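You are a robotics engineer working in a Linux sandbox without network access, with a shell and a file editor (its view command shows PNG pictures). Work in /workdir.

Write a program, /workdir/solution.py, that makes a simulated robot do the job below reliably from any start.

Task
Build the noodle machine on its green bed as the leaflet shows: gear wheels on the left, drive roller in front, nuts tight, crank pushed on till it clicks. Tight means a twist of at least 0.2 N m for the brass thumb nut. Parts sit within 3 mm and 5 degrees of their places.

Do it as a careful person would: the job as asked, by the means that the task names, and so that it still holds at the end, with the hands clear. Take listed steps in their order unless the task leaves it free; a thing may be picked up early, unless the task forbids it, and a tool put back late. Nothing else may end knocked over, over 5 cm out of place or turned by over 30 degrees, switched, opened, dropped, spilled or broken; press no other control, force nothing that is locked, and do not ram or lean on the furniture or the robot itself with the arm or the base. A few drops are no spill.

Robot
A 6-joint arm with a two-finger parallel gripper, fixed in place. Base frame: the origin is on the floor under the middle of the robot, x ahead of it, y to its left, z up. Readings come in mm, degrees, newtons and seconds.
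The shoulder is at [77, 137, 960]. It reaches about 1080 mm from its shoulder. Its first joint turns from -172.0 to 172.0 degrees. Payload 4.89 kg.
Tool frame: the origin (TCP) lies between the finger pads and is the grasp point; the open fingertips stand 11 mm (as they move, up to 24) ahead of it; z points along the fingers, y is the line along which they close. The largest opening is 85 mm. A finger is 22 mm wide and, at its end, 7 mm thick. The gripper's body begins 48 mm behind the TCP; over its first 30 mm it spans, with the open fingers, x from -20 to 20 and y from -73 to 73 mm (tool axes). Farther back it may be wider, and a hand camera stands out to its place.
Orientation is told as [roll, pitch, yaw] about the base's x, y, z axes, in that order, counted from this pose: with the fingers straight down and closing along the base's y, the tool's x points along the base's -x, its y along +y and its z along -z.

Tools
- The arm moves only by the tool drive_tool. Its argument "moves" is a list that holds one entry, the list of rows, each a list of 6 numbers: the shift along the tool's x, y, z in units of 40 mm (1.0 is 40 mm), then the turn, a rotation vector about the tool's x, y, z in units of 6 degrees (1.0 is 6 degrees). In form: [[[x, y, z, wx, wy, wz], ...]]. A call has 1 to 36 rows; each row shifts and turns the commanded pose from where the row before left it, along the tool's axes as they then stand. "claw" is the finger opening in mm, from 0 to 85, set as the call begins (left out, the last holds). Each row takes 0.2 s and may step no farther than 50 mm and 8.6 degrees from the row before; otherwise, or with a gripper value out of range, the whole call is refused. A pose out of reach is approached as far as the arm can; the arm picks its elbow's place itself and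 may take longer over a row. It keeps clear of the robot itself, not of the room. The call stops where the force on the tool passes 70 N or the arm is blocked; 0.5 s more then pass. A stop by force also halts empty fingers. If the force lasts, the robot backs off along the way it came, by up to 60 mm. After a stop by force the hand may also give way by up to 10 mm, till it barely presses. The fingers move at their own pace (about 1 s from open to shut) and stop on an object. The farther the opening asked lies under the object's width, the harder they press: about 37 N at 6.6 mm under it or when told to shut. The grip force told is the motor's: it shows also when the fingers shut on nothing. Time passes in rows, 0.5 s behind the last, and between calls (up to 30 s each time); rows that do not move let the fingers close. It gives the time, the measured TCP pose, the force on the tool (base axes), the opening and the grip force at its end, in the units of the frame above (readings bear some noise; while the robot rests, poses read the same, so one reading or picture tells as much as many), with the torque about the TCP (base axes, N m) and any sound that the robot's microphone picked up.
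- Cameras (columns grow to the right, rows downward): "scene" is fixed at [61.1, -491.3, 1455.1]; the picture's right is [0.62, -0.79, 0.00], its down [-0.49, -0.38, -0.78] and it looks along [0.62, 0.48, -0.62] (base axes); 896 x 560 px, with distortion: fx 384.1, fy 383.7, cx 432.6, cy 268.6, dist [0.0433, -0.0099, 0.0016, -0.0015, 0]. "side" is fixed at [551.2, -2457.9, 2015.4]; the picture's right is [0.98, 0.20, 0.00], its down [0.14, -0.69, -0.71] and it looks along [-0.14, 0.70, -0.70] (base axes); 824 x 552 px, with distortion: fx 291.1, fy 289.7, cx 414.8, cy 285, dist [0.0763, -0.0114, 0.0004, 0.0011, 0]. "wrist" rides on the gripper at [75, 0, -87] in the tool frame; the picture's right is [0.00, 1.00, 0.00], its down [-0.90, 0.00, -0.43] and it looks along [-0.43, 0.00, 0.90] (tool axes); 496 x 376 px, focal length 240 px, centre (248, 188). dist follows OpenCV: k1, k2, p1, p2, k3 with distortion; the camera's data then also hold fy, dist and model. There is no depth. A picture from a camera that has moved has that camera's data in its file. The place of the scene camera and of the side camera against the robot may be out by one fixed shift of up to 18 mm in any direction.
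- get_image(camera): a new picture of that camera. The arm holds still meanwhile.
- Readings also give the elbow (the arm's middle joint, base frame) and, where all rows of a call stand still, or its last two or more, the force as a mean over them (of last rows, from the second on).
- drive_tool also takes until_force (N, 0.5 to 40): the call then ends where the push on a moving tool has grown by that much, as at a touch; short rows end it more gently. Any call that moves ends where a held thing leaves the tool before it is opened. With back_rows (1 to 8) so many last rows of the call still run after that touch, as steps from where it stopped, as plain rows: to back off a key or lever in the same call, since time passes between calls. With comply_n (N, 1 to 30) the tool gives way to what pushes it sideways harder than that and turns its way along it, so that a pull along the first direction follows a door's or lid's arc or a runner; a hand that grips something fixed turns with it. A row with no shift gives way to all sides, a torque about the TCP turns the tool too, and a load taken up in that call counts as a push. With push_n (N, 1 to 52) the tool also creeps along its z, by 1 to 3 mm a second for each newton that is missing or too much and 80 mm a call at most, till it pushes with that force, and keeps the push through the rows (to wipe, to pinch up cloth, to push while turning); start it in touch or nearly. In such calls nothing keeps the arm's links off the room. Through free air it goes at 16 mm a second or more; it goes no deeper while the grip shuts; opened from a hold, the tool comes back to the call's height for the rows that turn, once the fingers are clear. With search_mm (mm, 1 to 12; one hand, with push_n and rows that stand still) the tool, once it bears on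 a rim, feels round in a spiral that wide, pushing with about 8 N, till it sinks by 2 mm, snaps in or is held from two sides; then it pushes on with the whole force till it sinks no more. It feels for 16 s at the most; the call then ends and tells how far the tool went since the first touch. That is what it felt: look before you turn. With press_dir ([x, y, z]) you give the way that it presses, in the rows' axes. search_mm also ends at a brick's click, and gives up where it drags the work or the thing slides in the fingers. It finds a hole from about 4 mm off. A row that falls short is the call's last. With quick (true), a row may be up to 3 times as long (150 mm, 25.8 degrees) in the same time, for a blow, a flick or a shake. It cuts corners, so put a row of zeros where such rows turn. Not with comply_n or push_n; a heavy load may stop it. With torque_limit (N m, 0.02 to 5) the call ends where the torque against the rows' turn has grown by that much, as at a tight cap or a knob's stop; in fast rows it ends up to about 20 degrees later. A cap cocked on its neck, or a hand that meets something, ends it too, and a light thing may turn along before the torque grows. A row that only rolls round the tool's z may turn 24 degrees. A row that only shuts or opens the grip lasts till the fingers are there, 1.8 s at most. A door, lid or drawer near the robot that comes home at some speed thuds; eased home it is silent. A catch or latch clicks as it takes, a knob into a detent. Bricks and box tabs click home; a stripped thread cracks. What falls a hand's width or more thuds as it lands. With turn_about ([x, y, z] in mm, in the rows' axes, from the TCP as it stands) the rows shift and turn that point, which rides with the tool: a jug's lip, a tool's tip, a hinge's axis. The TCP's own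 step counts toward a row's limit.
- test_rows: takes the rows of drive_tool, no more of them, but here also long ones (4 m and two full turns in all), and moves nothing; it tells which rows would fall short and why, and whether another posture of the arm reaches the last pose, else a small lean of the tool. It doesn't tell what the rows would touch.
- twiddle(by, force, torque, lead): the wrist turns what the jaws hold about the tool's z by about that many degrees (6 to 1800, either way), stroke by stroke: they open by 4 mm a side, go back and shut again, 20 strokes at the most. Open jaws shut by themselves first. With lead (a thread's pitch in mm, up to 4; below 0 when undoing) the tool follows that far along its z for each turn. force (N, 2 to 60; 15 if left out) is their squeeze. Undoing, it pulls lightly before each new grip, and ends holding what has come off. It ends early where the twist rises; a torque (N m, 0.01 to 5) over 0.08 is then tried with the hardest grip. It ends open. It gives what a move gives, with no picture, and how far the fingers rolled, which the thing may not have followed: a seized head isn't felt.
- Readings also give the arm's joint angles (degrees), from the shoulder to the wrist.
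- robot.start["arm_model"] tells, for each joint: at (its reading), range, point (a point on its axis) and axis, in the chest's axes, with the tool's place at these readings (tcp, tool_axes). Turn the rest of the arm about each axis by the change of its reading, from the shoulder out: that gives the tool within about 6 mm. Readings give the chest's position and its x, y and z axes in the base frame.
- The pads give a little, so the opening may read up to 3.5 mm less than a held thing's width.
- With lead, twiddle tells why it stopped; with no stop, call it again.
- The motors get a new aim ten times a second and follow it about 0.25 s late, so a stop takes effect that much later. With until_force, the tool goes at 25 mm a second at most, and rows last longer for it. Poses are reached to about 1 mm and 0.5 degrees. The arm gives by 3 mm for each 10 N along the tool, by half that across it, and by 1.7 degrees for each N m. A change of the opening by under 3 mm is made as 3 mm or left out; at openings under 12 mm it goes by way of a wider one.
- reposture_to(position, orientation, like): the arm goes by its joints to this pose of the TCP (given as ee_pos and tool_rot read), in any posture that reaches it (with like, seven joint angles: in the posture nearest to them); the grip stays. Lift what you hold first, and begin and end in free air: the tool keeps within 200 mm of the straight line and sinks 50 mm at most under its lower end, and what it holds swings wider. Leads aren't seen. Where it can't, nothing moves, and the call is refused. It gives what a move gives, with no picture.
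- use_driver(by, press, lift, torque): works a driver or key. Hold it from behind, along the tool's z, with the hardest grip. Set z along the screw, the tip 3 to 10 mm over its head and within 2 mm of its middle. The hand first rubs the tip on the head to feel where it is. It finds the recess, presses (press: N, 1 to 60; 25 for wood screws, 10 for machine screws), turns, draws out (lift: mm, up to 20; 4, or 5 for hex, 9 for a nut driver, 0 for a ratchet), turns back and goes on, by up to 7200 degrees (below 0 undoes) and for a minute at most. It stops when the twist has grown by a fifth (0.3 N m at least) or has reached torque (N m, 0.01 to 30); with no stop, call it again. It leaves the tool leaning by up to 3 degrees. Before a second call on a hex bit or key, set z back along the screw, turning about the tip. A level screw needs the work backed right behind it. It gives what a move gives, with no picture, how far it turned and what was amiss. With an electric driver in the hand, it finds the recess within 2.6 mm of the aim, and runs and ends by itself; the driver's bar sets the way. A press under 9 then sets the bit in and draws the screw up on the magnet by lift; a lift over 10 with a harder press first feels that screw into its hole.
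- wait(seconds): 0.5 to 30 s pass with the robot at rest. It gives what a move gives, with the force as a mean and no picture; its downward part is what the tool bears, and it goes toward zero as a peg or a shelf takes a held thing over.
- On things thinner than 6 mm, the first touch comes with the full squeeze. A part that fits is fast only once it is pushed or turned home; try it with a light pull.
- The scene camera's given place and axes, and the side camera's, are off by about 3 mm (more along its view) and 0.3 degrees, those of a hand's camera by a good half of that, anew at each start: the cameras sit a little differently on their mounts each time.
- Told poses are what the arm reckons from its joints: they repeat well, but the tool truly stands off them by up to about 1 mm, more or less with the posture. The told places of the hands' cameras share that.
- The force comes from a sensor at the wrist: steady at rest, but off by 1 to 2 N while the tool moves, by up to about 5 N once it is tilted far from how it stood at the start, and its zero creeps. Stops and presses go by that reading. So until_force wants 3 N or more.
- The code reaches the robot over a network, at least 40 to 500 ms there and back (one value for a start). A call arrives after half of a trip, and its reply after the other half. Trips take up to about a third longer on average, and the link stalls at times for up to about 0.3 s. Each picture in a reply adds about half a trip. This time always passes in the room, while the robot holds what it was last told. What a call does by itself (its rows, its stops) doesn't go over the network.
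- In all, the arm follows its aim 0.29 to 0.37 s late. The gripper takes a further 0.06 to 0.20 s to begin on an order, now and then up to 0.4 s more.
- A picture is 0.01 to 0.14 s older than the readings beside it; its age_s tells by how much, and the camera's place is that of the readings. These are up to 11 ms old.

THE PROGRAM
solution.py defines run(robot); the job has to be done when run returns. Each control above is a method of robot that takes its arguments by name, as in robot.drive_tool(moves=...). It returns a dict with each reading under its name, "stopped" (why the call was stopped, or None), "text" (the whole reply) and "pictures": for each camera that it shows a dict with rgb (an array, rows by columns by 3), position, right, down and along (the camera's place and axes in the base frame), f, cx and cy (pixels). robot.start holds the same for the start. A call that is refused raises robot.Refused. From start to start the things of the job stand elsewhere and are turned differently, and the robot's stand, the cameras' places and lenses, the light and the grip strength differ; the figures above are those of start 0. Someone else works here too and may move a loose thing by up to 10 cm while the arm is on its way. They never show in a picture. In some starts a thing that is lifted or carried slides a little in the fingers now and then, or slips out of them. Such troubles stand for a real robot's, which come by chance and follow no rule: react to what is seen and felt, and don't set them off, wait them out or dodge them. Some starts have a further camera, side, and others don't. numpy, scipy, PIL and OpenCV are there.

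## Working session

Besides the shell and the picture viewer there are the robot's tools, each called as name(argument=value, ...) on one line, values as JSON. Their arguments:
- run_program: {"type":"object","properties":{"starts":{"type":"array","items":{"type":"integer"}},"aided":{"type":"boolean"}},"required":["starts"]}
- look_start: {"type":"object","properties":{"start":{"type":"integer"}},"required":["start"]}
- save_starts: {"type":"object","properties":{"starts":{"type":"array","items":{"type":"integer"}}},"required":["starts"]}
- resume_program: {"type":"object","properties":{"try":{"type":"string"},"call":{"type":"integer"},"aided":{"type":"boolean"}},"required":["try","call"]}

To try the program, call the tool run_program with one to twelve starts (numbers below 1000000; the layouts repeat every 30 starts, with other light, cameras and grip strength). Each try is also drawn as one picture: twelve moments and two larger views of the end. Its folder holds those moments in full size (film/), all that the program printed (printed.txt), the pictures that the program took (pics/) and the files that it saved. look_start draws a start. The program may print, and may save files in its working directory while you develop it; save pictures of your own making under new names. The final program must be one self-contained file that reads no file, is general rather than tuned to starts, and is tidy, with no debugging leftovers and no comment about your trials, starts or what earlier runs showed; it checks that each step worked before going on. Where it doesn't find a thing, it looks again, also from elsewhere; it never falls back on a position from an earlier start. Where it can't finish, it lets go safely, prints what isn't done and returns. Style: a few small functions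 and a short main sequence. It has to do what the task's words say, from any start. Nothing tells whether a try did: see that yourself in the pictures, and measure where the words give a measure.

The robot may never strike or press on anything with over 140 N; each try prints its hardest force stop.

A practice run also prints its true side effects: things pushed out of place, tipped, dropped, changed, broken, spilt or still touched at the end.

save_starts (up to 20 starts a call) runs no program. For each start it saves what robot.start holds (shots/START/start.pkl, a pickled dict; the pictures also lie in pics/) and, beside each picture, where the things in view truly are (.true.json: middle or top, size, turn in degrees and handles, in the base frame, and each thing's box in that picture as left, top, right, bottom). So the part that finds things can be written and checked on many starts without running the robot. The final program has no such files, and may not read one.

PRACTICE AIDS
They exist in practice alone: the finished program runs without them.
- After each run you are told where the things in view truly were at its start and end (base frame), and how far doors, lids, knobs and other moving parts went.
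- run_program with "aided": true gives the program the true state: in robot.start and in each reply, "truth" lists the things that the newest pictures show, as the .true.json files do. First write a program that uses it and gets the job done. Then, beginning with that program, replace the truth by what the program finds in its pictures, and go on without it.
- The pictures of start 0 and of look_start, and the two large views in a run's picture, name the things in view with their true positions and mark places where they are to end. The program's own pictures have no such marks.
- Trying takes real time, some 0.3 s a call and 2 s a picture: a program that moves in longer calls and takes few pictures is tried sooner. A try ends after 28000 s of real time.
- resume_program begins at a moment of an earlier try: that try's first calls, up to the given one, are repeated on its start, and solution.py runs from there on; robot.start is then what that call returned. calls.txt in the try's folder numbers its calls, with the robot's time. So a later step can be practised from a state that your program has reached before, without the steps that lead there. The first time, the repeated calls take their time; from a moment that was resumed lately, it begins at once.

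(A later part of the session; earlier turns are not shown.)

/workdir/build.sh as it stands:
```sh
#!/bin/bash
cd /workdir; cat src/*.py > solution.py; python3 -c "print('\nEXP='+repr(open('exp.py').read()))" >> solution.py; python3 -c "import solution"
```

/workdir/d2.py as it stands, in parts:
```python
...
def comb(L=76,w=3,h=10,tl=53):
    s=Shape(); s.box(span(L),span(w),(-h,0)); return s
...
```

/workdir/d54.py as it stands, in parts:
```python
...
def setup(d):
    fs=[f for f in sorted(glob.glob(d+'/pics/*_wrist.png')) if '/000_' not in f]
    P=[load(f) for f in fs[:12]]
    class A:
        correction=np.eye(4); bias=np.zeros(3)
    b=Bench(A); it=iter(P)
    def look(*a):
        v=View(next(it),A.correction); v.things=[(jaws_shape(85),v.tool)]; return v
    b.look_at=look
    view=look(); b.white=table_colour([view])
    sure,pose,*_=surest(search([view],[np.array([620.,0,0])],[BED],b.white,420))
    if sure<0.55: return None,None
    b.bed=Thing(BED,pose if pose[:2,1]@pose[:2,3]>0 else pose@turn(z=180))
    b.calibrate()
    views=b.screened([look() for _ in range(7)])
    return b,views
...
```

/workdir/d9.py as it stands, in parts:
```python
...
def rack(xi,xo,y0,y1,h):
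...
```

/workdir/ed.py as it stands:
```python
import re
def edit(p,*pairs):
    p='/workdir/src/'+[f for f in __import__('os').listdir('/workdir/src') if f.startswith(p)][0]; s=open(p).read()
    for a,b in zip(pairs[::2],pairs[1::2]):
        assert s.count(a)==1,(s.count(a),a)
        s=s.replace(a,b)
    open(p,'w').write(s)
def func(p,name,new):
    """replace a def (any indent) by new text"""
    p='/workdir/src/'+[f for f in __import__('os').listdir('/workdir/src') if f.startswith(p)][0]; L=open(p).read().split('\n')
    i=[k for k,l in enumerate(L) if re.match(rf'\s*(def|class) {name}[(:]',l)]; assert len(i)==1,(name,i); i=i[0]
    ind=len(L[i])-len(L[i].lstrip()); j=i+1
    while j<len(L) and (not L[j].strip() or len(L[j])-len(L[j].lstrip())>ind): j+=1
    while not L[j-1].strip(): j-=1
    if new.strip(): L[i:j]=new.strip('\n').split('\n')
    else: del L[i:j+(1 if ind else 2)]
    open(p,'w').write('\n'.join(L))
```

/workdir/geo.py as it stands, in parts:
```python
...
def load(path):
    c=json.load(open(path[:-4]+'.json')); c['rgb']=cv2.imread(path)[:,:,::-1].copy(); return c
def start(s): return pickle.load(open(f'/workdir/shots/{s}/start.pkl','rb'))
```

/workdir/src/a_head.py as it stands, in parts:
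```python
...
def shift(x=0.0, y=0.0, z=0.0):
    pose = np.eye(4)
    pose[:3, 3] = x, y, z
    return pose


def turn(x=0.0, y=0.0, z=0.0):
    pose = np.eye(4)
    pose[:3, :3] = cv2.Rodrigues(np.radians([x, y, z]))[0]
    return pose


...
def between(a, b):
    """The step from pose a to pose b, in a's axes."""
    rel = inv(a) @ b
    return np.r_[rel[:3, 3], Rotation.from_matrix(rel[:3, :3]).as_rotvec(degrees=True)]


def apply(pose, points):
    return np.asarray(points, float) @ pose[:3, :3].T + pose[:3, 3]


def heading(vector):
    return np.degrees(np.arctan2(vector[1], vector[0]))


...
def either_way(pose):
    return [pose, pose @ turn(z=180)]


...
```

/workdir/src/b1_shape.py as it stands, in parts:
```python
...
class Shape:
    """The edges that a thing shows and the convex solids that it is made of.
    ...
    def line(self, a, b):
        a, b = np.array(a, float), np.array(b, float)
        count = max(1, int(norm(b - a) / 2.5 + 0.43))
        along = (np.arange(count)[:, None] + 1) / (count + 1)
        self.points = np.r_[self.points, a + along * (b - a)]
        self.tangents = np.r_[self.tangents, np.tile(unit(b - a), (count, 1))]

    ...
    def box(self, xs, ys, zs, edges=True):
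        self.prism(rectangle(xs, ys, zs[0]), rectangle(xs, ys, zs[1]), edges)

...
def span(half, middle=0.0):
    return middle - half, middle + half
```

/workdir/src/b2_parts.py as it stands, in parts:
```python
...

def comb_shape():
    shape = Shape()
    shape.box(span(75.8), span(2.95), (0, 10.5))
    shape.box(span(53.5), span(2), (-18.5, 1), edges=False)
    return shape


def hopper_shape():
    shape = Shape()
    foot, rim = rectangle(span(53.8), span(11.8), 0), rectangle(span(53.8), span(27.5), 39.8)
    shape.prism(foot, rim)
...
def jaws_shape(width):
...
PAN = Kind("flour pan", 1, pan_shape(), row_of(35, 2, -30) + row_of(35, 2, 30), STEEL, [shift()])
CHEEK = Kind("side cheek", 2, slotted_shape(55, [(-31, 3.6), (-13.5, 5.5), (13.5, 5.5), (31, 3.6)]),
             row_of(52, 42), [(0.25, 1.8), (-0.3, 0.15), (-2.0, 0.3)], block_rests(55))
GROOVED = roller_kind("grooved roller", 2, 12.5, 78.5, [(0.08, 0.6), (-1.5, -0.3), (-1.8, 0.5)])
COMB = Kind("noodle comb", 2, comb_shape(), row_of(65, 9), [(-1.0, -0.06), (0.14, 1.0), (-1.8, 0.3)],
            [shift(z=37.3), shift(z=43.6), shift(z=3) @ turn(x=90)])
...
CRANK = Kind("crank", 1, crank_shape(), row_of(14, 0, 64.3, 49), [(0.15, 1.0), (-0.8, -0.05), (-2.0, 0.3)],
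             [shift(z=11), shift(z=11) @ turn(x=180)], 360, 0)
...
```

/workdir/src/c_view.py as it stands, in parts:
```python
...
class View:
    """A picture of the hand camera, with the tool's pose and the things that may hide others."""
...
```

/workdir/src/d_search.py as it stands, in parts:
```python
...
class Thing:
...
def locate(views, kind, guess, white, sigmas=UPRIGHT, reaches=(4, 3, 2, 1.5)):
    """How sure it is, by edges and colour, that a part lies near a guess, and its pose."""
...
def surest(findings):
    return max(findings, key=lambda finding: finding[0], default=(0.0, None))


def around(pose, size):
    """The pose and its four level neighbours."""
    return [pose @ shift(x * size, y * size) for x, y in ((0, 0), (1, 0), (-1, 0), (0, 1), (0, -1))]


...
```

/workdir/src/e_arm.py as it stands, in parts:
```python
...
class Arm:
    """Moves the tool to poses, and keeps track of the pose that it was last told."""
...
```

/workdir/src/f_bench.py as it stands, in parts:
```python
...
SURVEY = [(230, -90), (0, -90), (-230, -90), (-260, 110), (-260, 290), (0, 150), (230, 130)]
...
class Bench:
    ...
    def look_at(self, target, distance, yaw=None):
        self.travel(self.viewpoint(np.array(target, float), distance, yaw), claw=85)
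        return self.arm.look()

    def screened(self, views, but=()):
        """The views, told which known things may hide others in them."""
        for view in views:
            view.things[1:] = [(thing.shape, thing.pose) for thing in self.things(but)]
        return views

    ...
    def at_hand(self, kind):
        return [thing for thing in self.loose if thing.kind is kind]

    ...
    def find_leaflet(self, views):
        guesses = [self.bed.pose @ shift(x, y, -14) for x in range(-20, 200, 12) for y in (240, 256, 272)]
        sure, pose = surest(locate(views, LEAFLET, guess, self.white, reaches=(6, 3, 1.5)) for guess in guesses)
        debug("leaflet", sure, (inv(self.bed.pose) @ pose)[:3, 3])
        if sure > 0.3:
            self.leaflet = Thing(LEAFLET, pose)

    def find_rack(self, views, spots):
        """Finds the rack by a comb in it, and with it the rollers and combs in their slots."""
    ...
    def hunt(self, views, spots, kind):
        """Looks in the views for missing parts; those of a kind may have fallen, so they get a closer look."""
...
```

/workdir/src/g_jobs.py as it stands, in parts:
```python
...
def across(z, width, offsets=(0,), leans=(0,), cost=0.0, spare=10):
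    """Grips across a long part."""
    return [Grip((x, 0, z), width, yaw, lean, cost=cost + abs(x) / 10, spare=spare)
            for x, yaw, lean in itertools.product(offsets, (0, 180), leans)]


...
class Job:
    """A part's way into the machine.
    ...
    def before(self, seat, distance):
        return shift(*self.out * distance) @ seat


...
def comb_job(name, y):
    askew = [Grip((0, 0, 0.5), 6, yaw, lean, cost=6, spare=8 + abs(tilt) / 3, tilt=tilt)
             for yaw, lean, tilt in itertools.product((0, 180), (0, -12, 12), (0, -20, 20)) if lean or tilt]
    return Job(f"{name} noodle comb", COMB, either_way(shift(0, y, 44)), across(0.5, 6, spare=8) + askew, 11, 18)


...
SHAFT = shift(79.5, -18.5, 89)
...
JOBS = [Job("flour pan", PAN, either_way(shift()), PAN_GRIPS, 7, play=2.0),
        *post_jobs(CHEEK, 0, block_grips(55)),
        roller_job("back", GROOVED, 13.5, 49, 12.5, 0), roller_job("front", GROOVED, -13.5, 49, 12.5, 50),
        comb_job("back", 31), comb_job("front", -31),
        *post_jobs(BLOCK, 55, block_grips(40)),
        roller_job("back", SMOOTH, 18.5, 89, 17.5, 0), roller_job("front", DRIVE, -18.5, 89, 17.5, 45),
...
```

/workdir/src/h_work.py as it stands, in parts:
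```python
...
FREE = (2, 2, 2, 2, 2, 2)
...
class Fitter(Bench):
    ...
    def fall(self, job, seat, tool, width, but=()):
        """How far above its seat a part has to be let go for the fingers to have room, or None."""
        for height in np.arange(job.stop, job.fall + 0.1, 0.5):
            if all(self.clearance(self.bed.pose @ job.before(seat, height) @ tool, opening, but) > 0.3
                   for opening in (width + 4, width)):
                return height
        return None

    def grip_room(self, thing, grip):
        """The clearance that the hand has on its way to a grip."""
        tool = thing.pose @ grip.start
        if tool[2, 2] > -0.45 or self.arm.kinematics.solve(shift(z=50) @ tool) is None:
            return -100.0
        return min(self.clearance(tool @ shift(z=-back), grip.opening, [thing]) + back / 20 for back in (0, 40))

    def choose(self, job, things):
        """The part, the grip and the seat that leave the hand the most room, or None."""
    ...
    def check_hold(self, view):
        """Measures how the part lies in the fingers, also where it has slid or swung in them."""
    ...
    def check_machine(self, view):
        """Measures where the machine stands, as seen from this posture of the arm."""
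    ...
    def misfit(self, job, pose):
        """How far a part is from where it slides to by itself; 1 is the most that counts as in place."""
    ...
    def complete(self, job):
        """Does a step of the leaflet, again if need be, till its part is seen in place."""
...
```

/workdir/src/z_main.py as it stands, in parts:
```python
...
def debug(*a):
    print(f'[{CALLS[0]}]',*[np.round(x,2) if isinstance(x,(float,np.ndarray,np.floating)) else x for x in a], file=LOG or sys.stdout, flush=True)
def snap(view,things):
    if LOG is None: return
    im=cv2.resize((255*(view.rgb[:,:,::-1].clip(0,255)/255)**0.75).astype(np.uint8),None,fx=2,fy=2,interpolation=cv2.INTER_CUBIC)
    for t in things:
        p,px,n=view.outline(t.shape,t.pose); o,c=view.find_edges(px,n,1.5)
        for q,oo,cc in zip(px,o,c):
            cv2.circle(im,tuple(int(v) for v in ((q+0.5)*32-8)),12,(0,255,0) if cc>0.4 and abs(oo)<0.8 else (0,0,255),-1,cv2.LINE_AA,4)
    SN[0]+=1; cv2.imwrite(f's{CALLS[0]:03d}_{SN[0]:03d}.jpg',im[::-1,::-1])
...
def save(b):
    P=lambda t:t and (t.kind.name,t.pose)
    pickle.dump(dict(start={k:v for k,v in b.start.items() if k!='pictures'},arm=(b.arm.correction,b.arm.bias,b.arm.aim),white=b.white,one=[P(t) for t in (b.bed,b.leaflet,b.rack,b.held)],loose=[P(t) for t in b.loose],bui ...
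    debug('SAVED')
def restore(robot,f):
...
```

View /workdir/v/a.png

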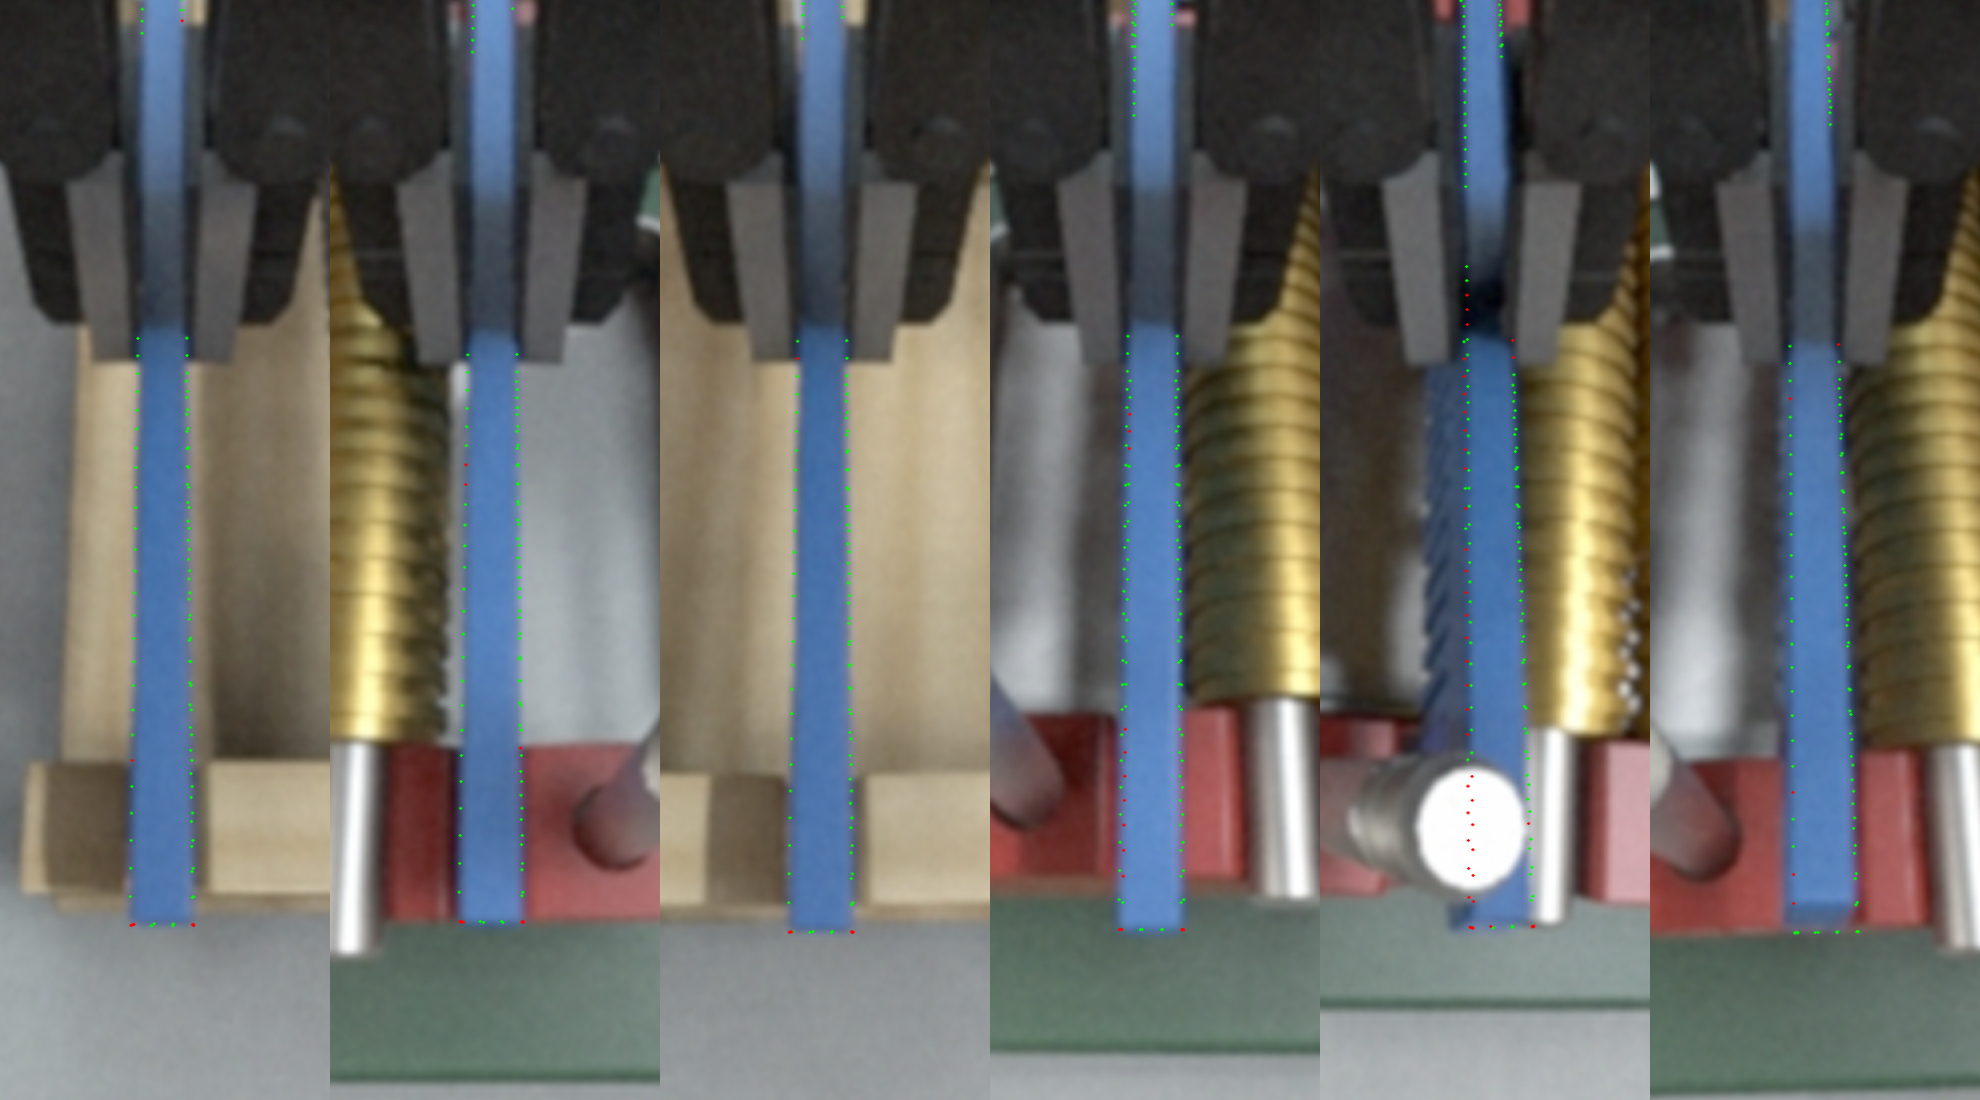

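```bash
cd /workdir; cat > d60.py <<'E'
from d54 import *
import dev
dev.debug=lambda *a:None
def find(d,bed,corr):
    """in-hand comb pictures: the tool over a comb's seat, and the one before"""
    fs=sorted(glob.glob(d+'/pics/*_wrist.png'),key=lambda f:int(f.split('/')[-1].split('_')[0])); out=[]
    for i,f in enumerate(fs[:70]):
        c=json.load(open(f[:-4]+'.json')); c['rgb']=np.zeros((4,4,3)); p=(inv(bed)@View(c,corr).tool)[:3,3]
        if abs(p[0])<10 and abs(abs(p[1])-31)<3 and 80<p[2]<105: out.append((fs[i-1],f,fs[i+1],fs[i+2],p))
    return out
for s in range(115,120):
    d=f'runs/035_start{s}'; b,views=setup(d); b.__class__=Fitter
    spots=[apply(b.bed.pose,(x,y,0)) for x,y in SURVEY]
    L=[]; dev.debug=lambda *a:L.append(a); b.find_rack(views,spots); print(s,L,b.rack.pose[:2,3],[round(locate(views,COMB,t.pose,b.white)[0],2) for t in b.loose[:2]])
    b.loose=[]
    for f0,f1,f2,f3,p in find(d,b.bed.pose,b.arm.correction):
        job=JOBS[5 if p[1]>0 else 6]; b.built=[Thing(j.kind,b.bed.pose@j.seats[0]) for j in JOBS[:JOBS.index(job)]]
        g=job.grips[0]; b.arm.width=6
        for f in (f0,f1):
            R=[]
            for dx in (0,-1.5,1.5,-6,6):
                v=View(load(f),b.arm.correction); v.things=[(jaws_shape(6),v.tool)]; L.clear()
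                b.held=Thing(COMB,shift(dx)@inv(g.tool)); b.check_hold(v); e=between(np.eye(4),b.held.pose@g.tool)
                R.append(f'{b.held.pose[0,3]:5.1f},{e[2]:4.1f},{e[4]:4.1f}({L[0][1]:.2f})')
            print('  ',f[-13:-10],f'{p[0]:4.1f}',*R)
E
python3 d60.py; python3 - <<'E'
from ed import *
func('b2','comb_shape','''
def comb_shape():
    """The ends count several times over, as they alone tell where a comb is along its length."""
    shape = Shape()
    shape.box(span(75.8), span(2.95), (0, 10.5))
    shape.box(span(53.5), span(2), (-18.5, 1), edges=False)
    for x in span(75.8) * 7:
        shape.line((x, -2, 10.5), (x, 2, 10.5))
    return shape
''')
E
echo NEW; python3 d60.py
```

```text
115 [('rack', array([0.21, 0.22, 0.23, 0.24, 0.29, 0.29, 0.31, 0.31, 0.33, 0.41, 0.62, 0.62]))] [835.08  59.49] [np.float64(0.84), np.float64(0.71)]
NEW
115 [('rack', array([0.2 , 0.22, 0.23, 0.25, 0.26, 0.3 , 0.32, 0.33, 0.33, 0.34, 0.63, 0.63]))] [835.08  59.5 ] [np.float64(0.85), np.float64(0.73)]Traceback (most recent call last):
  File "/workdir/d60.py", line 23, in <module>
    b.held=Thing(COMB,shift(dx)@inv(g.tool)); b.check_hold(v); e=between(np.eye(4),b.held.pose@g.tool)
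                                              ~~~~~~~~~~~~^^^
  File "/workdir/src/h_work.py", line 80, in check_hold
    debug("hold", sure, between(np.eye(4), inv(view.tool) @ pose @ inv(self.held.pose)), self.arm.width, self.arm.force)
                                                                                                         ^^^^^^^^^^^^^^
AttributeError: type object 'A' has no attribute 'force'
Traceback (most recent call last):
  File "/workdir/d60.py", line 23, in <module>
    b.held=Thing(COMB,shift(dx)@inv(g.tool)); b.check_hold(v); e=between(np.eye(4),b.held.pose@g.tool)
                                              ~~~~~~~~~~~~^^^
  File "/workdir/src/h_work.py", line 80, in check_hold
    debug("hold", sure, between(np.eye(4), inv(view.tool) @ pose @ inv(self.held.pose)), self.arm.width, self.arm.force)
                                                                                                         ^^^^^^^^^^^^^^
AttributeError: type object 'A' has no attribute 'force'
```

```bash
cd /workdir; sed -i 's/b.arm.width=6/b.arm.width=6; b.arm.force=0/' d60.py; sed -i 's/^for s in range(115,120):/if sys.argv[1:]: COMB.shape.points=COMB.shape.points[:-28]; COMB.shape.tangents=COMB.shape.tangents[:-28]\nfor s in range(115,120):/; s/print(s,L,/print(s,L[0][1][-3:],/; s/\[round(locate/[float(round(locate/; s/\[0\],2) for t/[0],2)) for t/' d60.py; (python3 d60.py old > o1.txt &  python3 d60.py > o2.txt; wait); echo OLD; cat o1.txt; echo NEW; cat o2.txt
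```

```text
OLD
115 [0.41 0.62 0.62] [835.08  59.49] [0.84, 0.71]
   138 -1.1   0.5,-0.4, 0.4(0.82)  -0.8,-0.5, 0.7(0.81)   0.8,-0.4, 0.0(0.83)  -6.9,-0.4,-0.1(0.81)   5.6,-0.4, 0.3(0.76)
   141 -1.1   0.8, 0.2, 0.7(0.85)   0.8, 0.3, 0.9(0.85)   0.8, 0.2, 0.6(0.84)  -5.9, 0.2, 1.2(0.86)   6.5, 0.2, 0.7(0.77)
   156  0.3  -0.2, 0.2, 0.2(0.84)  -0.3, 0.2, 0.2(0.83)  -0.0, 0.2,-0.7(0.86)  -6.4, 0.1,-0.2(0.84)   5.6, 0.1, 0.1(0.78)
   158  0.3   0.0,-0.1,-0.2(0.86)   0.0,-0.1, 0.0(0.86)   0.0,-0.1,-0.4(0.84)  -5.4,-0.1,-0.6(0.84)   5.7,-0.0,-0.8(0.77)
116 [0.3 0.6 0.6] [440.07 554.04] [0.75, 0.74]
   135  4.7   1.7, 3.3, 7.1(0.83)  -0.2,-0.6, 1.2(0.77)   0.5,-0.3,-0.3(0.86)  -3.7,-0.2, 1.3(0.73)   0.2, 3.9, 2.8(0.84)
   138  4.7   0.7, 0.3, 2.4(0.85)  -1.1, 0.7, 3.2(0.80)   0.7, 0.0, 2.0(0.79)  -4.6, 0.6, 2.9(0.84)  -0.3, 5.1, 3.9(0.83)
   153  0.4  -0.5,-0.0,-0.0(0.88)  -0.4, 0.0, 0.3(0.88)   0.6,-0.0,-0.2(0.88)  -4.8, 0.3, 0.5(0.87)   7.3, 0.1, 0.5(0.82)
   155  0.4   0.4, 0.3, 1.8(0.88)   0.4, 0.4, 2.4(0.88)   0.3, 0.1, 1.3(0.88)  -6.3, 0.5, 1.7(0.89)   5.5,-0.1, 1.4(0.82)
117 [0.35 0.57 0.57] [756.26 -81.2 ] [0.85, 0.69]
   139  0.5  -0.2, 0.0,-0.2(0.76)  -0.4, 0.1, 0.3(0.74)  -0.1, 0.9, 0.2(0.88)  -5.0,-0.1,-0.5(0.74)  -0.2, 4.6, 2.5(0.84)
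   141  0.5  -0.3, 0.7, 1.0(0.85)  -1.0, 1.1, 1.9(0.81)   1.6, 0.4, 0.9(0.83)  -5.1, 1.3, 2.0(0.83)   6.2,-0.8,-0.6(0.78)
   155  6.8   0.5,-0.0, 0.6(0.73)   0.5,-0.0, 0.9(0.74)   0.5,-0.1, 0.4(0.73) -10.6, 4.8, 2.3(0.85)   5.6, 0.3,-0.6(0.79)
   158  6.8   0.3,-0.7, 0.9(0.88)   0.3,-0.6, 1.0(0.89)   0.3,-0.7, 0.7(0.87)  -5.5,-0.3, 0.7(0.84)   5.4,-0.8, 0.7(0.81)
   198  1.4   0.5, 7.0, 2.2(0.84)   0.5, 6.8, 2.5(0.83)   0.5, 6.3, 0.4(0.82)  -5.8,12.7, 8.7(0.83)   7.4, 1.6, 4.5(0.72)
   200  1.4   0.6, 1.0, 0.9(0.74)  -1.2, 4.7, 8.6(0.81)   2.5, 3.5, 8.0(0.75)  -1.2,10.3, 9.4(0.90)   6.0, 9.3, 9.5(0.81)
118 [0.27 0.56 0.56] [891.97   2.47] [0.63, 0.64]
   149 -0.6   0.4, 0.0,-0.0(0.89)  -1.2, 0.0,-0.0(0.85)   0.6, 0.0,-0.2(0.88)  -5.1,-0.2, 0.1(0.90)   6.8,-0.1, 0.1(0.79)
   151 -0.6   0.1, 0.1, 1.4(0.83)   0.1, 0.2, 1.6(0.82)   0.6,-0.3, 0.2(0.85)  -4.1, 0.5, 1.7(0.83)   5.9,-0.1, 0.9(0.76)
   168  0.0   0.2, 0.2,-0.4(0.75)   0.2, 0.2,-0.2(0.74)   0.3, 0.2,-0.5(0.74)  -5.2, 0.1,-0.3(0.74)   7.4, 4.1, 2.0(0.76)
   170  0.0  -0.3,-0.8, 1.6(0.88)  -0.4,-0.8, 2.0(0.87)  -0.3,-1.0, 1.2(0.88)  -4.2,-0.8, 2.0(0.73)  -1.0,-0.8, 2.0(0.88)
119 [0.49 0.67 0.67] [741.6  -39.53] [0.73, 0.71]
   142  0.2   1.0,-0.9, 0.7(0.89)   1.0,-0.8, 1.0(0.89)   1.0,-1.0, 0.5(0.89)  -5.7,-0.7, 1.2(0.88)   5.8,-0.9, 0.9(0.84)
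   145  0.2   0.9,-0.5, 0.3(0.82)  -1.9,-0.6, 0.2(0.81)   1.0,-0.6, 0.1(0.83)  -5.4,-0.3, 0.5(0.85)   5.7,-0.6, 0.4(0.78)
   161 -0.4   0.9,-0.7, 0.5(0.88)   1.0,-0.7, 0.6(0.89)   1.0,-0.9, 0.3(0.91)  -6.3,-0.8, 0.7(0.93)   6.1,-0.9, 0.7(0.85)
   163 -0.4   0.2, 0.4, 0.1(0.82)  -1.5, 0.5, 0.2(0.81)   2.1, 0.5, 0.6(0.88)  -5.4, 0.5, 0.8(0.91)   6.6, 0.4, 0.2(0.77)
NEW
115 [0.34 0.63 0.63] [835.08  59.5 ] [0.85, 0.73]
   138 -1.1   1.0, 0.6, 0.7(0.90)   1.0,-0.4, 0.5(0.83)   1.0, 0.6, 0.6(0.90)  -7.2,-0.4, 0.0(0.76)   1.2, 4.1, 1.5(0.82)
   141 -1.1   0.8, 0.2, 0.7(0.86)   0.8, 0.2, 0.7(0.87)   0.8, 0.2, 0.6(0.86)  -5.9, 0.3, 1.4(0.78)   0.9, 4.3, 0.8(0.89)
   156  0.3   0.3, 0.1, 0.2(0.86)   0.2, 0.1, 0.2(0.86)   0.2, 0.1, 0.1(0.86)  -5.7, 0.2,-0.1(0.79)   6.7, 0.2, 0.3(0.73)
   158  0.3   0.0,-0.1,-0.1(0.86)   0.0,-0.1, 0.0(0.87)  -0.0,-0.1,-0.3(0.86)  -6.0,-0.1,-0.8(0.76)   4.8, 0.0,-1.1(0.73)
116 [0.34 0.61 0.61] [440.09 554.01] [0.77, 0.75]
   135  4.7   1.1,-0.2,-0.1(0.86)   1.2,-0.2,-0.0(0.87)   1.1,-0.3,-0.2(0.87)   1.1,-0.3,-0.2(0.87)   1.5, 3.6, 1.8(0.85)
   138  4.7   1.1,-0.4, 1.7(0.73)   1.5, 0.8, 3.4(0.75)   0.8,-1.0, 0.0(0.77)  -4.8, 2.5, 5.5(0.70)   7.5, 0.4, 3.3(0.68)
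   153  0.4   0.6,-0.0,-0.2(0.88)   0.6,-0.0,-0.1(0.88)   0.6,-0.0,-0.2(0.88)  -4.7, 0.3, 0.5(0.78)   0.6,-0.0,-0.1(0.89)
   155  0.4   0.7, 0.1, 1.4(0.88)   0.9, 0.4, 2.1(0.82)   0.4,-0.1, 0.1(0.87)  -6.5, 0.4, 1.9(0.83)   7.0, 0.3, 2.5(0.70)
117 [0.34 0.58 0.58] [756.27 -81.23] [0.85, 0.7]
   139  0.5  -0.1, 1.0, 0.4(0.89)  -0.0, 1.2, 0.7(0.90)  -0.1, 1.0, 0.4(0.88)  -0.1, 0.9, 0.2(0.89)  -0.0, 1.2, 0.7(0.90)
   141  0.5  -0.3, 0.6, 0.9(0.86)  -0.3, 0.7, 1.0(0.86)  -0.3, 0.6, 0.8(0.86)  -5.0, 1.3, 2.0(0.76)   6.4,-0.9,-0.7(0.73)
   155  6.8   0.5, 0.1, 0.8(0.74)   0.5, 0.0, 0.9(0.74)   0.5, 0.0, 0.5(0.73)  -5.5, 0.3,-0.5(0.78)   0.6, 4.0, 1.2(0.77)
   158  6.8   0.3,-0.7, 1.0(0.89)   0.3,-0.7, 1.0(0.89)   0.3,-0.7, 0.9(0.88)  -5.1,-0.5, 1.2(0.82)   0.3,-0.7, 1.0(0.89)
   198  1.4   7.2, 6.4, 0.8(0.81)   7.2, 6.2, 1.0(0.82)   0.7, 2.0, 2.0(0.73)   0.7, 8.1, 3.4(0.81)   6.3, 6.7, 1.2(0.81)
   200  1.4   0.4, 4.0, 8.7(0.78)   0.3, 4.5, 8.5(0.81)   1.8, 7.0, 5.6(0.78)  -4.3,11.2,10.6(0.80)   6.7, 4.0, 9.4(0.75)
118 [0.56 0.56 0.56] [891.97   2.48] [0.63, 0.66]
   149 -0.6   0.6, 0.0,-0.2(0.89)   0.6, 0.1,-0.1(0.88)   0.6, 0.1,-0.2(0.88)  -5.1,-0.2, 0.4(0.84)   0.6, 0.1,-0.1(0.89)
   151 -0.6   0.6,-0.2, 0.4(0.85)   0.7,-0.0, 0.9(0.84)   0.6,-0.3, 0.2(0.86)   0.6,-0.3, 0.1(0.86)   0.8, 0.1, 1.2(0.84)
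   168  0.0   0.3, 0.2,-0.4(0.76)   0.3, 0.2,-0.3(0.76)   0.3, 0.2,-0.4(0.76)   0.3, 3.3,-0.2(0.81)   0.3, 3.3,-0.0(0.81)
   170  0.0   0.4,-1.1, 0.7(0.87)   0.6,-0.7, 1.8(0.86)   0.3,-1.4, 0.1(0.87)   0.3,-1.5,-0.0(0.87)   0.6,-0.8, 1.7(0.86)
119 [0.48 0.67 0.67] [741.6  -39.53] [0.72, 0.73]
   142  0.2   1.0,-1.0, 0.4(0.90)   1.0,-0.9, 0.6(0.91)   1.0,-1.0, 0.4(0.90)  -5.7,-0.7, 1.3(0.80)   6.3,-1.1, 1.1(0.74)
   145  0.2   0.9,-0.5, 0.3(0.83)   0.9,-0.5, 0.5(0.84)   0.9,-0.5, 0.3(0.83)  -5.5,-0.4, 0.6(0.79)   6.7,-0.4, 0.5(0.74)
   161 -0.4   0.9,-0.7, 0.3(0.89)   1.0,-0.9, 0.4(0.91)   0.9,-0.9, 0.3(0.91)  -6.3,-0.8, 0.7(0.85)   5.9,-0.8, 0.5(0.81)
   163 -0.4   0.8, 0.4, 0.2(0.84)   0.8, 0.4, 0.2(0.84)   0.8, 0.4, 0.2(0.84)  -4.9, 0.6, 0.7(0.80)   6.7, 0.8, 1.1(0.73)
```

```bash
cd /workdir; sed -i 's/for x in span(75.8) \* 7:/for x in span(75.8) * 20:/; s/The ends count several times over/The ends count many times over/' src/b2_parts.py; python3 d60.py
```

```text
115 [0.37 0.64 0.64] [835.08  59.49] [0.85, 0.76]
   138 -1.1   1.1, 0.6, 0.7(0.91)   1.0,-0.3, 0.6(0.85)   1.0, 0.6, 0.6(0.91)   1.0,-0.4, 0.5(0.84)   1.2, 3.9, 1.3(0.84)
   141 -1.1   0.8, 0.1, 0.6(0.88)   0.8, 0.2, 0.7(0.88)   0.8, 0.2, 0.6(0.87)   0.8, 4.4, 0.4(0.89)   0.9, 4.2, 0.8(0.89)
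   156  0.3   0.3, 0.1, 0.3(0.88)   0.2, 0.1, 0.2(0.87)   0.2, 0.1, 0.1(0.88)   0.2, 0.1, 0.0(0.88)   0.2, 0.1, 0.2(0.87)
   158  0.3   0.0,-0.1,-0.1(0.88)   0.0,-0.1,-0.0(0.88)  -0.0,-0.1,-0.3(0.87)  -0.0,-0.1,-0.4(0.87)   0.0,-0.1, 0.0(0.89)
116 [0.31 0.61 0.61] [440.09 553.99] [0.79, 0.76]
   135  4.7   1.1,-0.3,-0.1(0.88)   1.2,-0.2,-0.1(0.88)   1.1,-0.3,-0.2(0.89)   1.1,-0.3,-0.2(0.88)   1.5, 3.6, 2.0(0.87)
   138  4.7   1.1,-0.4, 1.9(0.77)   1.5, 0.7, 3.4(0.70)   0.8,-1.2,-0.0(0.80)   1.0,-0.5, 1.4(0.75)   0.9,11.1, 0.9(0.70)
   153  0.4   0.6,-0.0,-0.2(0.90)   0.6,-0.0,-0.1(0.90)   0.6,-0.0,-0.2(0.90)   0.6,-0.0,-0.3(0.90)   0.7,-0.0,-0.1(0.90)
   155  0.4   0.7, 0.1, 1.4(0.89)   0.9, 0.5, 2.1(0.76)   0.6, 0.0, 0.8(0.89)  -6.5, 0.4, 2.1(0.74)   0.9, 0.4, 2.1(0.75)
117 [0.36 0.59 0.59] [756.27 -81.24] [0.85, 0.73]
   139  0.5  -0.1, 1.0, 0.4(0.90)  -0.0, 1.1, 0.6(0.90)  -0.1, 1.0, 0.4(0.89)  -0.1, 0.9, 0.2(0.89)  -0.0, 1.2, 0.7(0.90)
   141  0.5  -0.3, 0.6, 0.8(0.87)  -0.3, 0.7, 0.9(0.88)  -0.3, 0.6, 0.8(0.87)  -0.3, 0.6, 0.8(0.87)  -0.4, 2.5, 0.3(0.90)
   155  6.8   0.5, 0.1, 0.9(0.77)   0.5, 0.1, 0.9(0.77)   0.5, 0.1, 0.7(0.76)   0.6, 0.7,-15.0(0.76)   0.5, 0.1, 0.9(0.77)
   158  6.8   0.3,-0.7, 1.0(0.90)   0.3,-0.7, 1.0(0.90)   0.3,-0.7, 0.9(0.89)  -5.1,-0.5, 1.3(0.74)   0.3,-0.7, 1.0(0.89)
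   198  1.4   7.2, 6.4, 0.8(0.82)   7.2, 6.2, 1.1(0.83)   7.2, 6.8, 0.5(0.80)   0.7, 8.2, 3.4(0.81)   6.3, 6.7, 1.2(0.83)
   200  1.4   0.4, 4.3, 8.6(0.81)   0.4, 4.2, 8.6(0.80)   1.8, 7.0, 5.6(0.78)   1.8, 7.0, 5.6(0.78)  -2.1, 0.5,-0.3(0.76)
118 [0.57 0.58 0.58] [891.97   2.48] [0.63, 0.69]
   149 -0.6   0.6, 0.0,-0.2(0.89)   0.6, 0.1,-0.1(0.89)   0.6, 0.1,-0.2(0.89)  -5.1,-0.3, 0.5(0.74)   0.6, 0.1,-0.1(0.89)
   151 -0.6   0.6,-0.2, 0.4(0.87)   0.8,-0.0, 0.9(0.86)   0.6,-0.3, 0.1(0.88)   0.6,-0.3, 0.1(0.87)   0.8, 0.1, 1.2(0.86)
   168  0.0   0.3, 0.2,-0.4(0.78)   0.3, 0.2,-0.3(0.78)   0.3, 0.2,-0.4(0.78)   0.3, 0.2,-0.4(0.78)   0.3, 0.2,-0.3(0.78)
   170  0.0   0.4,-1.2, 0.5(0.88)   0.7,-0.7, 1.8(0.87)   0.3,-1.5, 0.0(0.88)   0.3,-1.5,-0.1(0.89)   0.4,-1.4, 0.6(0.89)
119 [0.37 0.67 0.67] [741.61 -39.51] [0.74, 0.75]
   142  0.2   1.0,-1.0, 0.4(0.91)   1.0,-0.9, 0.6(0.91)   1.0,-1.0, 0.4(0.91)   1.0,-1.0, 0.5(0.91)   1.0, 4.4, 0.4(0.86)
   145  0.2   0.9,-0.5, 0.3(0.85)   0.9,-0.5, 0.5(0.85)   0.9,-0.5, 0.4(0.85)   0.9,-0.5, 0.4(0.85)   6.7,-0.4, 0.5(0.68)
   161 -0.4   1.0,-0.7, 0.3(0.90)   1.0,-0.9, 0.4(0.93)   0.9,-0.9, 0.3(0.92)  -6.3,-0.9, 0.6(0.75)   5.9,-0.8, 0.5(0.72)
   163 -0.4   0.8, 0.4, 0.3(0.86)   0.8, 0.4, 0.2(0.86)   0.8, 0.4, 0.2(0.86)  -4.9, 0.6, 0.8(0.73)   0.8, 0.4, 0.2(0.87)
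```

```bash
cd /workdir; python3 - <<'E'
from ed import *
func('h_','inspect','''
    def landings(self, job, seat):
        """Poses near which a part may lie after it was let go: a crank swings, and a comb may catch by one end."""
        if job.kind is CRANK:
            poses = [SHAFT @ shift(x) @ turn(x=roll) for x in (1, 5) for roll in range(0, 360, 6)]
        else:
            poses = [pose for height in np.arange(job.stop, min(job.entry, 14) + 1, 3.5)
                     for pose in around(job.before(seat, height), 4)]
        if job.kind is COMB:
            poses += [job.before(seat, 10.5) @ shift(3 * end) @ turn(y=-8 * end) for end in (1, -1)]
        return [self.bed.pose @ pose for pose in poses]

    def inspect(self, job, seat):
        """Looks where a part was let go; from a second side if that leaves a doubt, as it does with a thin comb."""
        views, yaw = [], heading(-self.arm.aim[:3, 0])
        if job.kind is CRANK:
            seat, yaw = SHAFT @ turn(x=-90), heading(self.bed.pose[:3, 1])
        for swing in (0, 70):
            views.append(self.look_at(apply(self.bed.pose @ seat, (0, 0, 0)), 230, yaw + swing))
            self.check_machine(views[-1])
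            findings = [locate(self.screened(views), job.kind, guess, self.white, FREE, (5, 3, 2, 1.5))
                        for guess in self.landings(job, seat)]
            sure, pose = surest((sure + 0.08 * (self.misfit(job, pose) < 1), pose) for sure, pose in findings)
            debug("inspect", job.name, sure, self.misfit(job, pose), between(self.bed.pose @ seat, pose))
            snap(views[-1], [Thing(job.kind, pose)])
            if sure > 0.5 and self.misfit(job, pose) < 0.8 and job.kind is not COMB:
                break
        if sure > 0.36:
            self.loose.append(Thing(job.kind, pose))
''')
edit('g_','''    return Job(f"{name} noodle comb", COMB, either_way(shift(0, y, 44)), across(0.5, 6, spare=8) + askew, 11, 18)''',
'''    grips = across(0.5, 6, spare=8) + across(0.5, 6, (-36, 36), cost=2, spare=6) + askew
    return Job(f"{name} noodle comb", COMB, either_way(shift(0, y, 44)), grips, 11, 18)''')
E
cat > d61.py <<'E'
from d54 import *
import geo
d='runs/035_start117'; b,views=setup(d); b.__class__=Fitter; b.missed=[]; b.least_room=1
class R: start=geo.start(27)
c=b.arm.correction; b.arm=Arm(R); b.arm.correction=c
def V(n):
    v=View(load(d+f'/pics/{n}_wrist.png'),b.arm.correction); v.things=[(jaws_shape(85),v.tool)]; return v
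for j in (5,6):
  for pair in ((166,169),(178,180),(209,211),(220,211)):
    job=JOBS[j]; b.built=[Thing(k.kind,b.bed.pose@k.seats[0]) for k in JOBS[:j]]; b.loose=[]; it=iter(pair); b.look_at=lambda *a:V(next(it))
    b.inspect(job,job.seats[0])
    if j==6:
        print('   rooms',[float(round(b.grip_room(b.loose[0],g),1)) for g in job.grips[:6]],'fall',[b.fall(job,job.seats[0],g.tool,6,b.loose) for g in job.grips[:6:2]]); b.choose(job,b.loose)
E
python3 d61.py | grep -v machine
```

```text
[0] cal [-0.16 -0.21  2.7  -0.05  0.1   0.02] 0.81 [ 626.83 -244.75  753.81] -45.19 [146.21 151.99 152.38] [0. 0. 0.]
[0] inspect back noodle comb 1.0 0.57 [-0.92 -1.26  0.7   0.09  1.57  0.62]
[0] inspect back noodle comb 0.96 0.39 [-0.47 -0.34 -1.01  0.96 -0.75  0.07]
[0] inspect back noodle comb 0.99 0.37 [-0.5  -0.83 -0.56  0.04 -0.38  0.19]
[0] inspect back noodle comb 0.9 0.34 [-0.65 -0.44  0.57  1.34 -0.24  0.18]
[0] inspect back noodle comb 1.01 0.49 [-0.81 -0.28  1.14 -0.26  1.81  0.7 ]
[0] inspect back noodle comb 0.97 0.26 [-0.27  0.63 -0.39  0.39 -0.5   0.19]
[0] inspect back noodle comb 1.01 0.29 [-0.67  0.15 -0.53 -0.27  0.03  0.29]
[0] inspect back noodle comb 1.0 0.26 [-0.32  0.71 -0.11  0.25 -0.99  0.15]
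[0] inspect front noodle comb 0.91 3.9 [ 3.38 -0.43 11.21  0.73 -8.68  0.41]
[0] inspect front noodle comb 0.87 3.43 [ 2.98 -0.19  9.84  0.56 -7.89  0.36]
   rooms [-6.6, -6.6, -7.3, -7.3, -2.1, -2.1] fall [np.float64(16.0), np.float64(16.0), np.float64(16.0)]
[0] inspect front noodle comb 0.87 2.91 [ 2.05 -0.97  8.42 -0.62  4.17 -0.73]
[0] inspect front noodle comb 0.82 3.44 [ 3.19 -0.61  9.79 -1.15 -7.76  0.25]
   rooms [-6.7, -6.7, -6.9, -6.9, -2.3, -2.3] fall [np.float64(16.0), np.float64(16.0), np.float64(16.0)]
[0] inspect front noodle comb 0.91 4.06 [ 2.78  0.32 11.87 -0.59 -0.33 -0.34]
[0] inspect front noodle comb 0.84 3.83 [ 4.39  0.73 10.59  0.39 -6.79 -0.57]
   rooms [-6.5, -6.5, -8.8, -8.8, -2.2, -2.2] fall [np.float64(16.0), np.float64(16.0), np.float64(16.0)]
[0] inspect front noodle comb 0.88 0.73 [ 2.02  0.86 -0.05 -1.13 -1.35  0.03]
[0] inspect front noodle comb 0.79 3.72 [ 3.51  0.8  10.57  0.14 -7.9  -0.38]
   rooms [-6.7, -6.7, -8.7, -8.7, -2.0, -2.0] fall [np.float64(16.0), np.float64(16.0), np.float64(16.0)]
```

```bash
cd /workdir; sed -i 's/across(0.5, 6, (-36, 36), cost=2, spare=6)/across(4.5, 6, (-36, 36), cost=2, spare=6)/' src/g_jobs.py; python3 d61.py | grep "rooms\|choose"
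cat > d62.py <<'E'
from d54 import *
import geo,dev
for s in (115,118):
    d=f'runs/035_start{s}'; b,views=setup(d); b.__class__=Fitter; b.missed=[]; b.least_room=1
    class R: start=geo.start(s%30)
    b.arm=Arm(R); b.find_rack(views,[apply(b.bed.pose,(x,y,0)) for x,y in SURVEY])
    b.loose=[t for t in b.loose if t.kind is not GROOVED]
    for j in (5,6):
        b.built=[Thing(k.kind,b.bed.pose@k.seats[0]) for k in JOBS[:j]]; b.choose(JOBS[j],b.at_hand(COMB))
E
python3 d62.py | grep choose
```

```text
   rooms [-6.6, -6.6, -6.3, -6.3, 1.2, 1.2] fall [np.float64(16.0), np.float64(12.0), np.float64(12.0)]
[0] choose 14.95 5.6 6 [36.   -0.   28.49] [-0.  0. -1.]
   rooms [-6.7, -6.7, -6.1, -6.1, 0.9, 0.9] fall [np.float64(16.0), np.float64(12.0), np.float64(12.0)]
   rooms [-6.5, -6.5, -6.4, -6.4, 1.4, 1.4] fall [np.float64(16.0), np.float64(12.0), np.float64(12.0)]
[0] choose 14.62 5.6 6 [36.   -0.   28.49] [-0.  0. -1.]
   rooms [-6.7, -6.7, -7.1, -7.1, 1.8, 1.8] fall [np.float64(16.0), np.float64(12.0), np.float64(12.0)]
[0] choose 14.06 5.6 6 [36.   -0.   28.49] [-0.  0. -1.]
[0] choose 4.45 0.0 6 [ 0.   -0.   24.49] [-0.  0. -1.]
[0] choose 4.43 0.0 6 [ 0.   -0.   24.49] [-0.  0. -1.]
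[0] choose 4.45 0.0 6 [ 0.   -0.   24.49] [-0.  0. -1.]
[0] choose 4.43 0.0 6 [ 0.   -0.   24.49] [-0.  0. -1.]
```

```bash
cd /workdir; cat > d63.py <<'E'
from d54 import *
import geo,dev
d='runs/035_start117'; b,views=setup(d); b.find_leaflet(views); spots=[apply(b.bed.pose,(x,y,0)) for x,y in SURVEY]; b.find_rack(views,spots); b.hunt(views,spots,None)
b.built=[Thing(k.kind,b.bed.pose@k.seats[0]) for k in JOBS[:6]]; b.loose=[t for t in b.loose if t.kind not in (PAN,CHEEK,GROOVED,COMB)]
b.start=geo.start(27); b.arm.aim=View(load(d+'/pics/220_wrist.png'),b.arm.correction).tool; CALLS[0]=188; save(b)
E
python3 d63.py | tail -1; cat > exp.py <<'E'
b=restore(robot,'/workdir/state188.pkl')
b.inspect(JOBS[6],JOBS[6].seats[0])
for job in JOBS[6:9]:
    debug('=====',job.name); b.complete(job)
print('DONE')
E
./build.sh
```

```text
[188] SAVED
```

resume_program(try="035_start117", call=188)

```text
start 117: the program ran to its end; ended at 622 s after 86 calls; force stops 0; side effects: none; picture: runs/037_start117/film.png
truly, at the start (base frame, mm): flour pan middle [737.0, -363.0, 751.0], turned -37.0 degrees; side cheek middle [495.0, -314.0, 768.0], turned -50.0 degrees; bearing block middle [463.0, -356.0, 760.0], turned -34.0 degrees; top bar middle [425.0, -395.0, 752.0], turned -40.0 degrees; side cheek middle [328.0, -319.0, 768.0], turned -114.0 degrees; bearing block middle [591.0, -446.0, 760.0], turned -40.0 degrees; top bar middle [658.0, -512.0, 752.0], turned 38.0 degrees; noodle comb middle [689.0, 10.0, 773.0], turned -144.0 degrees; noodle comb middle [708.0, -16.0, 773.0], turned -144.0 degrees; grooved roller middle [735.0, -45.0, 780.0], turned -54.0 degrees; grooved roller middle [761.0, -81.0, 780.0], turned -54.0 degrees; long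 drive roller middle [784.0, -126.0, 780.0], turned -54.0 degrees; short smooth roller middle [822.0, -164.0, 780.0], turned -54.0 degrees; dough hopper middle [952.0, -225.0, 760.0], turned 130.0 degrees; brass thumb nut middle [333.0, -409.0, 748.0], turned -158.0 degrees; brass thumb nut middle [376.0, -438.0, 748.0], turned -129.0 degrees
truly, at the end (base frame, mm): flour pan middle [625.0, -244.0, 765.0], turned 45.0 degrees; side cheek middle [579.0, -291.0, 782.0], turned -45.0 degrees; bearing block middle [673.0, -198.0, 829.0], turned -45.0 degrees; top bar middle [425.0, -395.0, 752.0], turned -40.0 degrees; side cheek middle [672.0, -198.0, 782.0], turned -45.0 degrees; bearing block middle [579.0, -291.0, 829.0], turned -45.0 degrees; top bar middle [658.0, -512.0, 752.0], turned 38.0 degrees; noodle comb middle [648.0, -266.0, 793.0], turned -135.0 degrees; noodle comb middle [604.0, -222.0, 793.0], turned -135.0 degrees; grooved roller middle [638.0, -251.0, 803.0], turned -45.0 degrees; grooved roller middle [620.0, -232.0, 803.0], turned -45.0 degrees; long drive roller middle [784.0, -126.0, 780.0], turned -54.0 degrees; short smooth roller middle [822.0, -164.0, 780.0], turned -54.0 degrees; dough hopper middle [952.0, -225.0, 760.0], turned 130.0 degrees; brass thumb nut middle [333.0, -409.0, 748.0], turned -158.0 degrees; brass thumb nut middle [376.0, -438.0, 748.0], turned -129.0 degrees
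DONE
real 262
```

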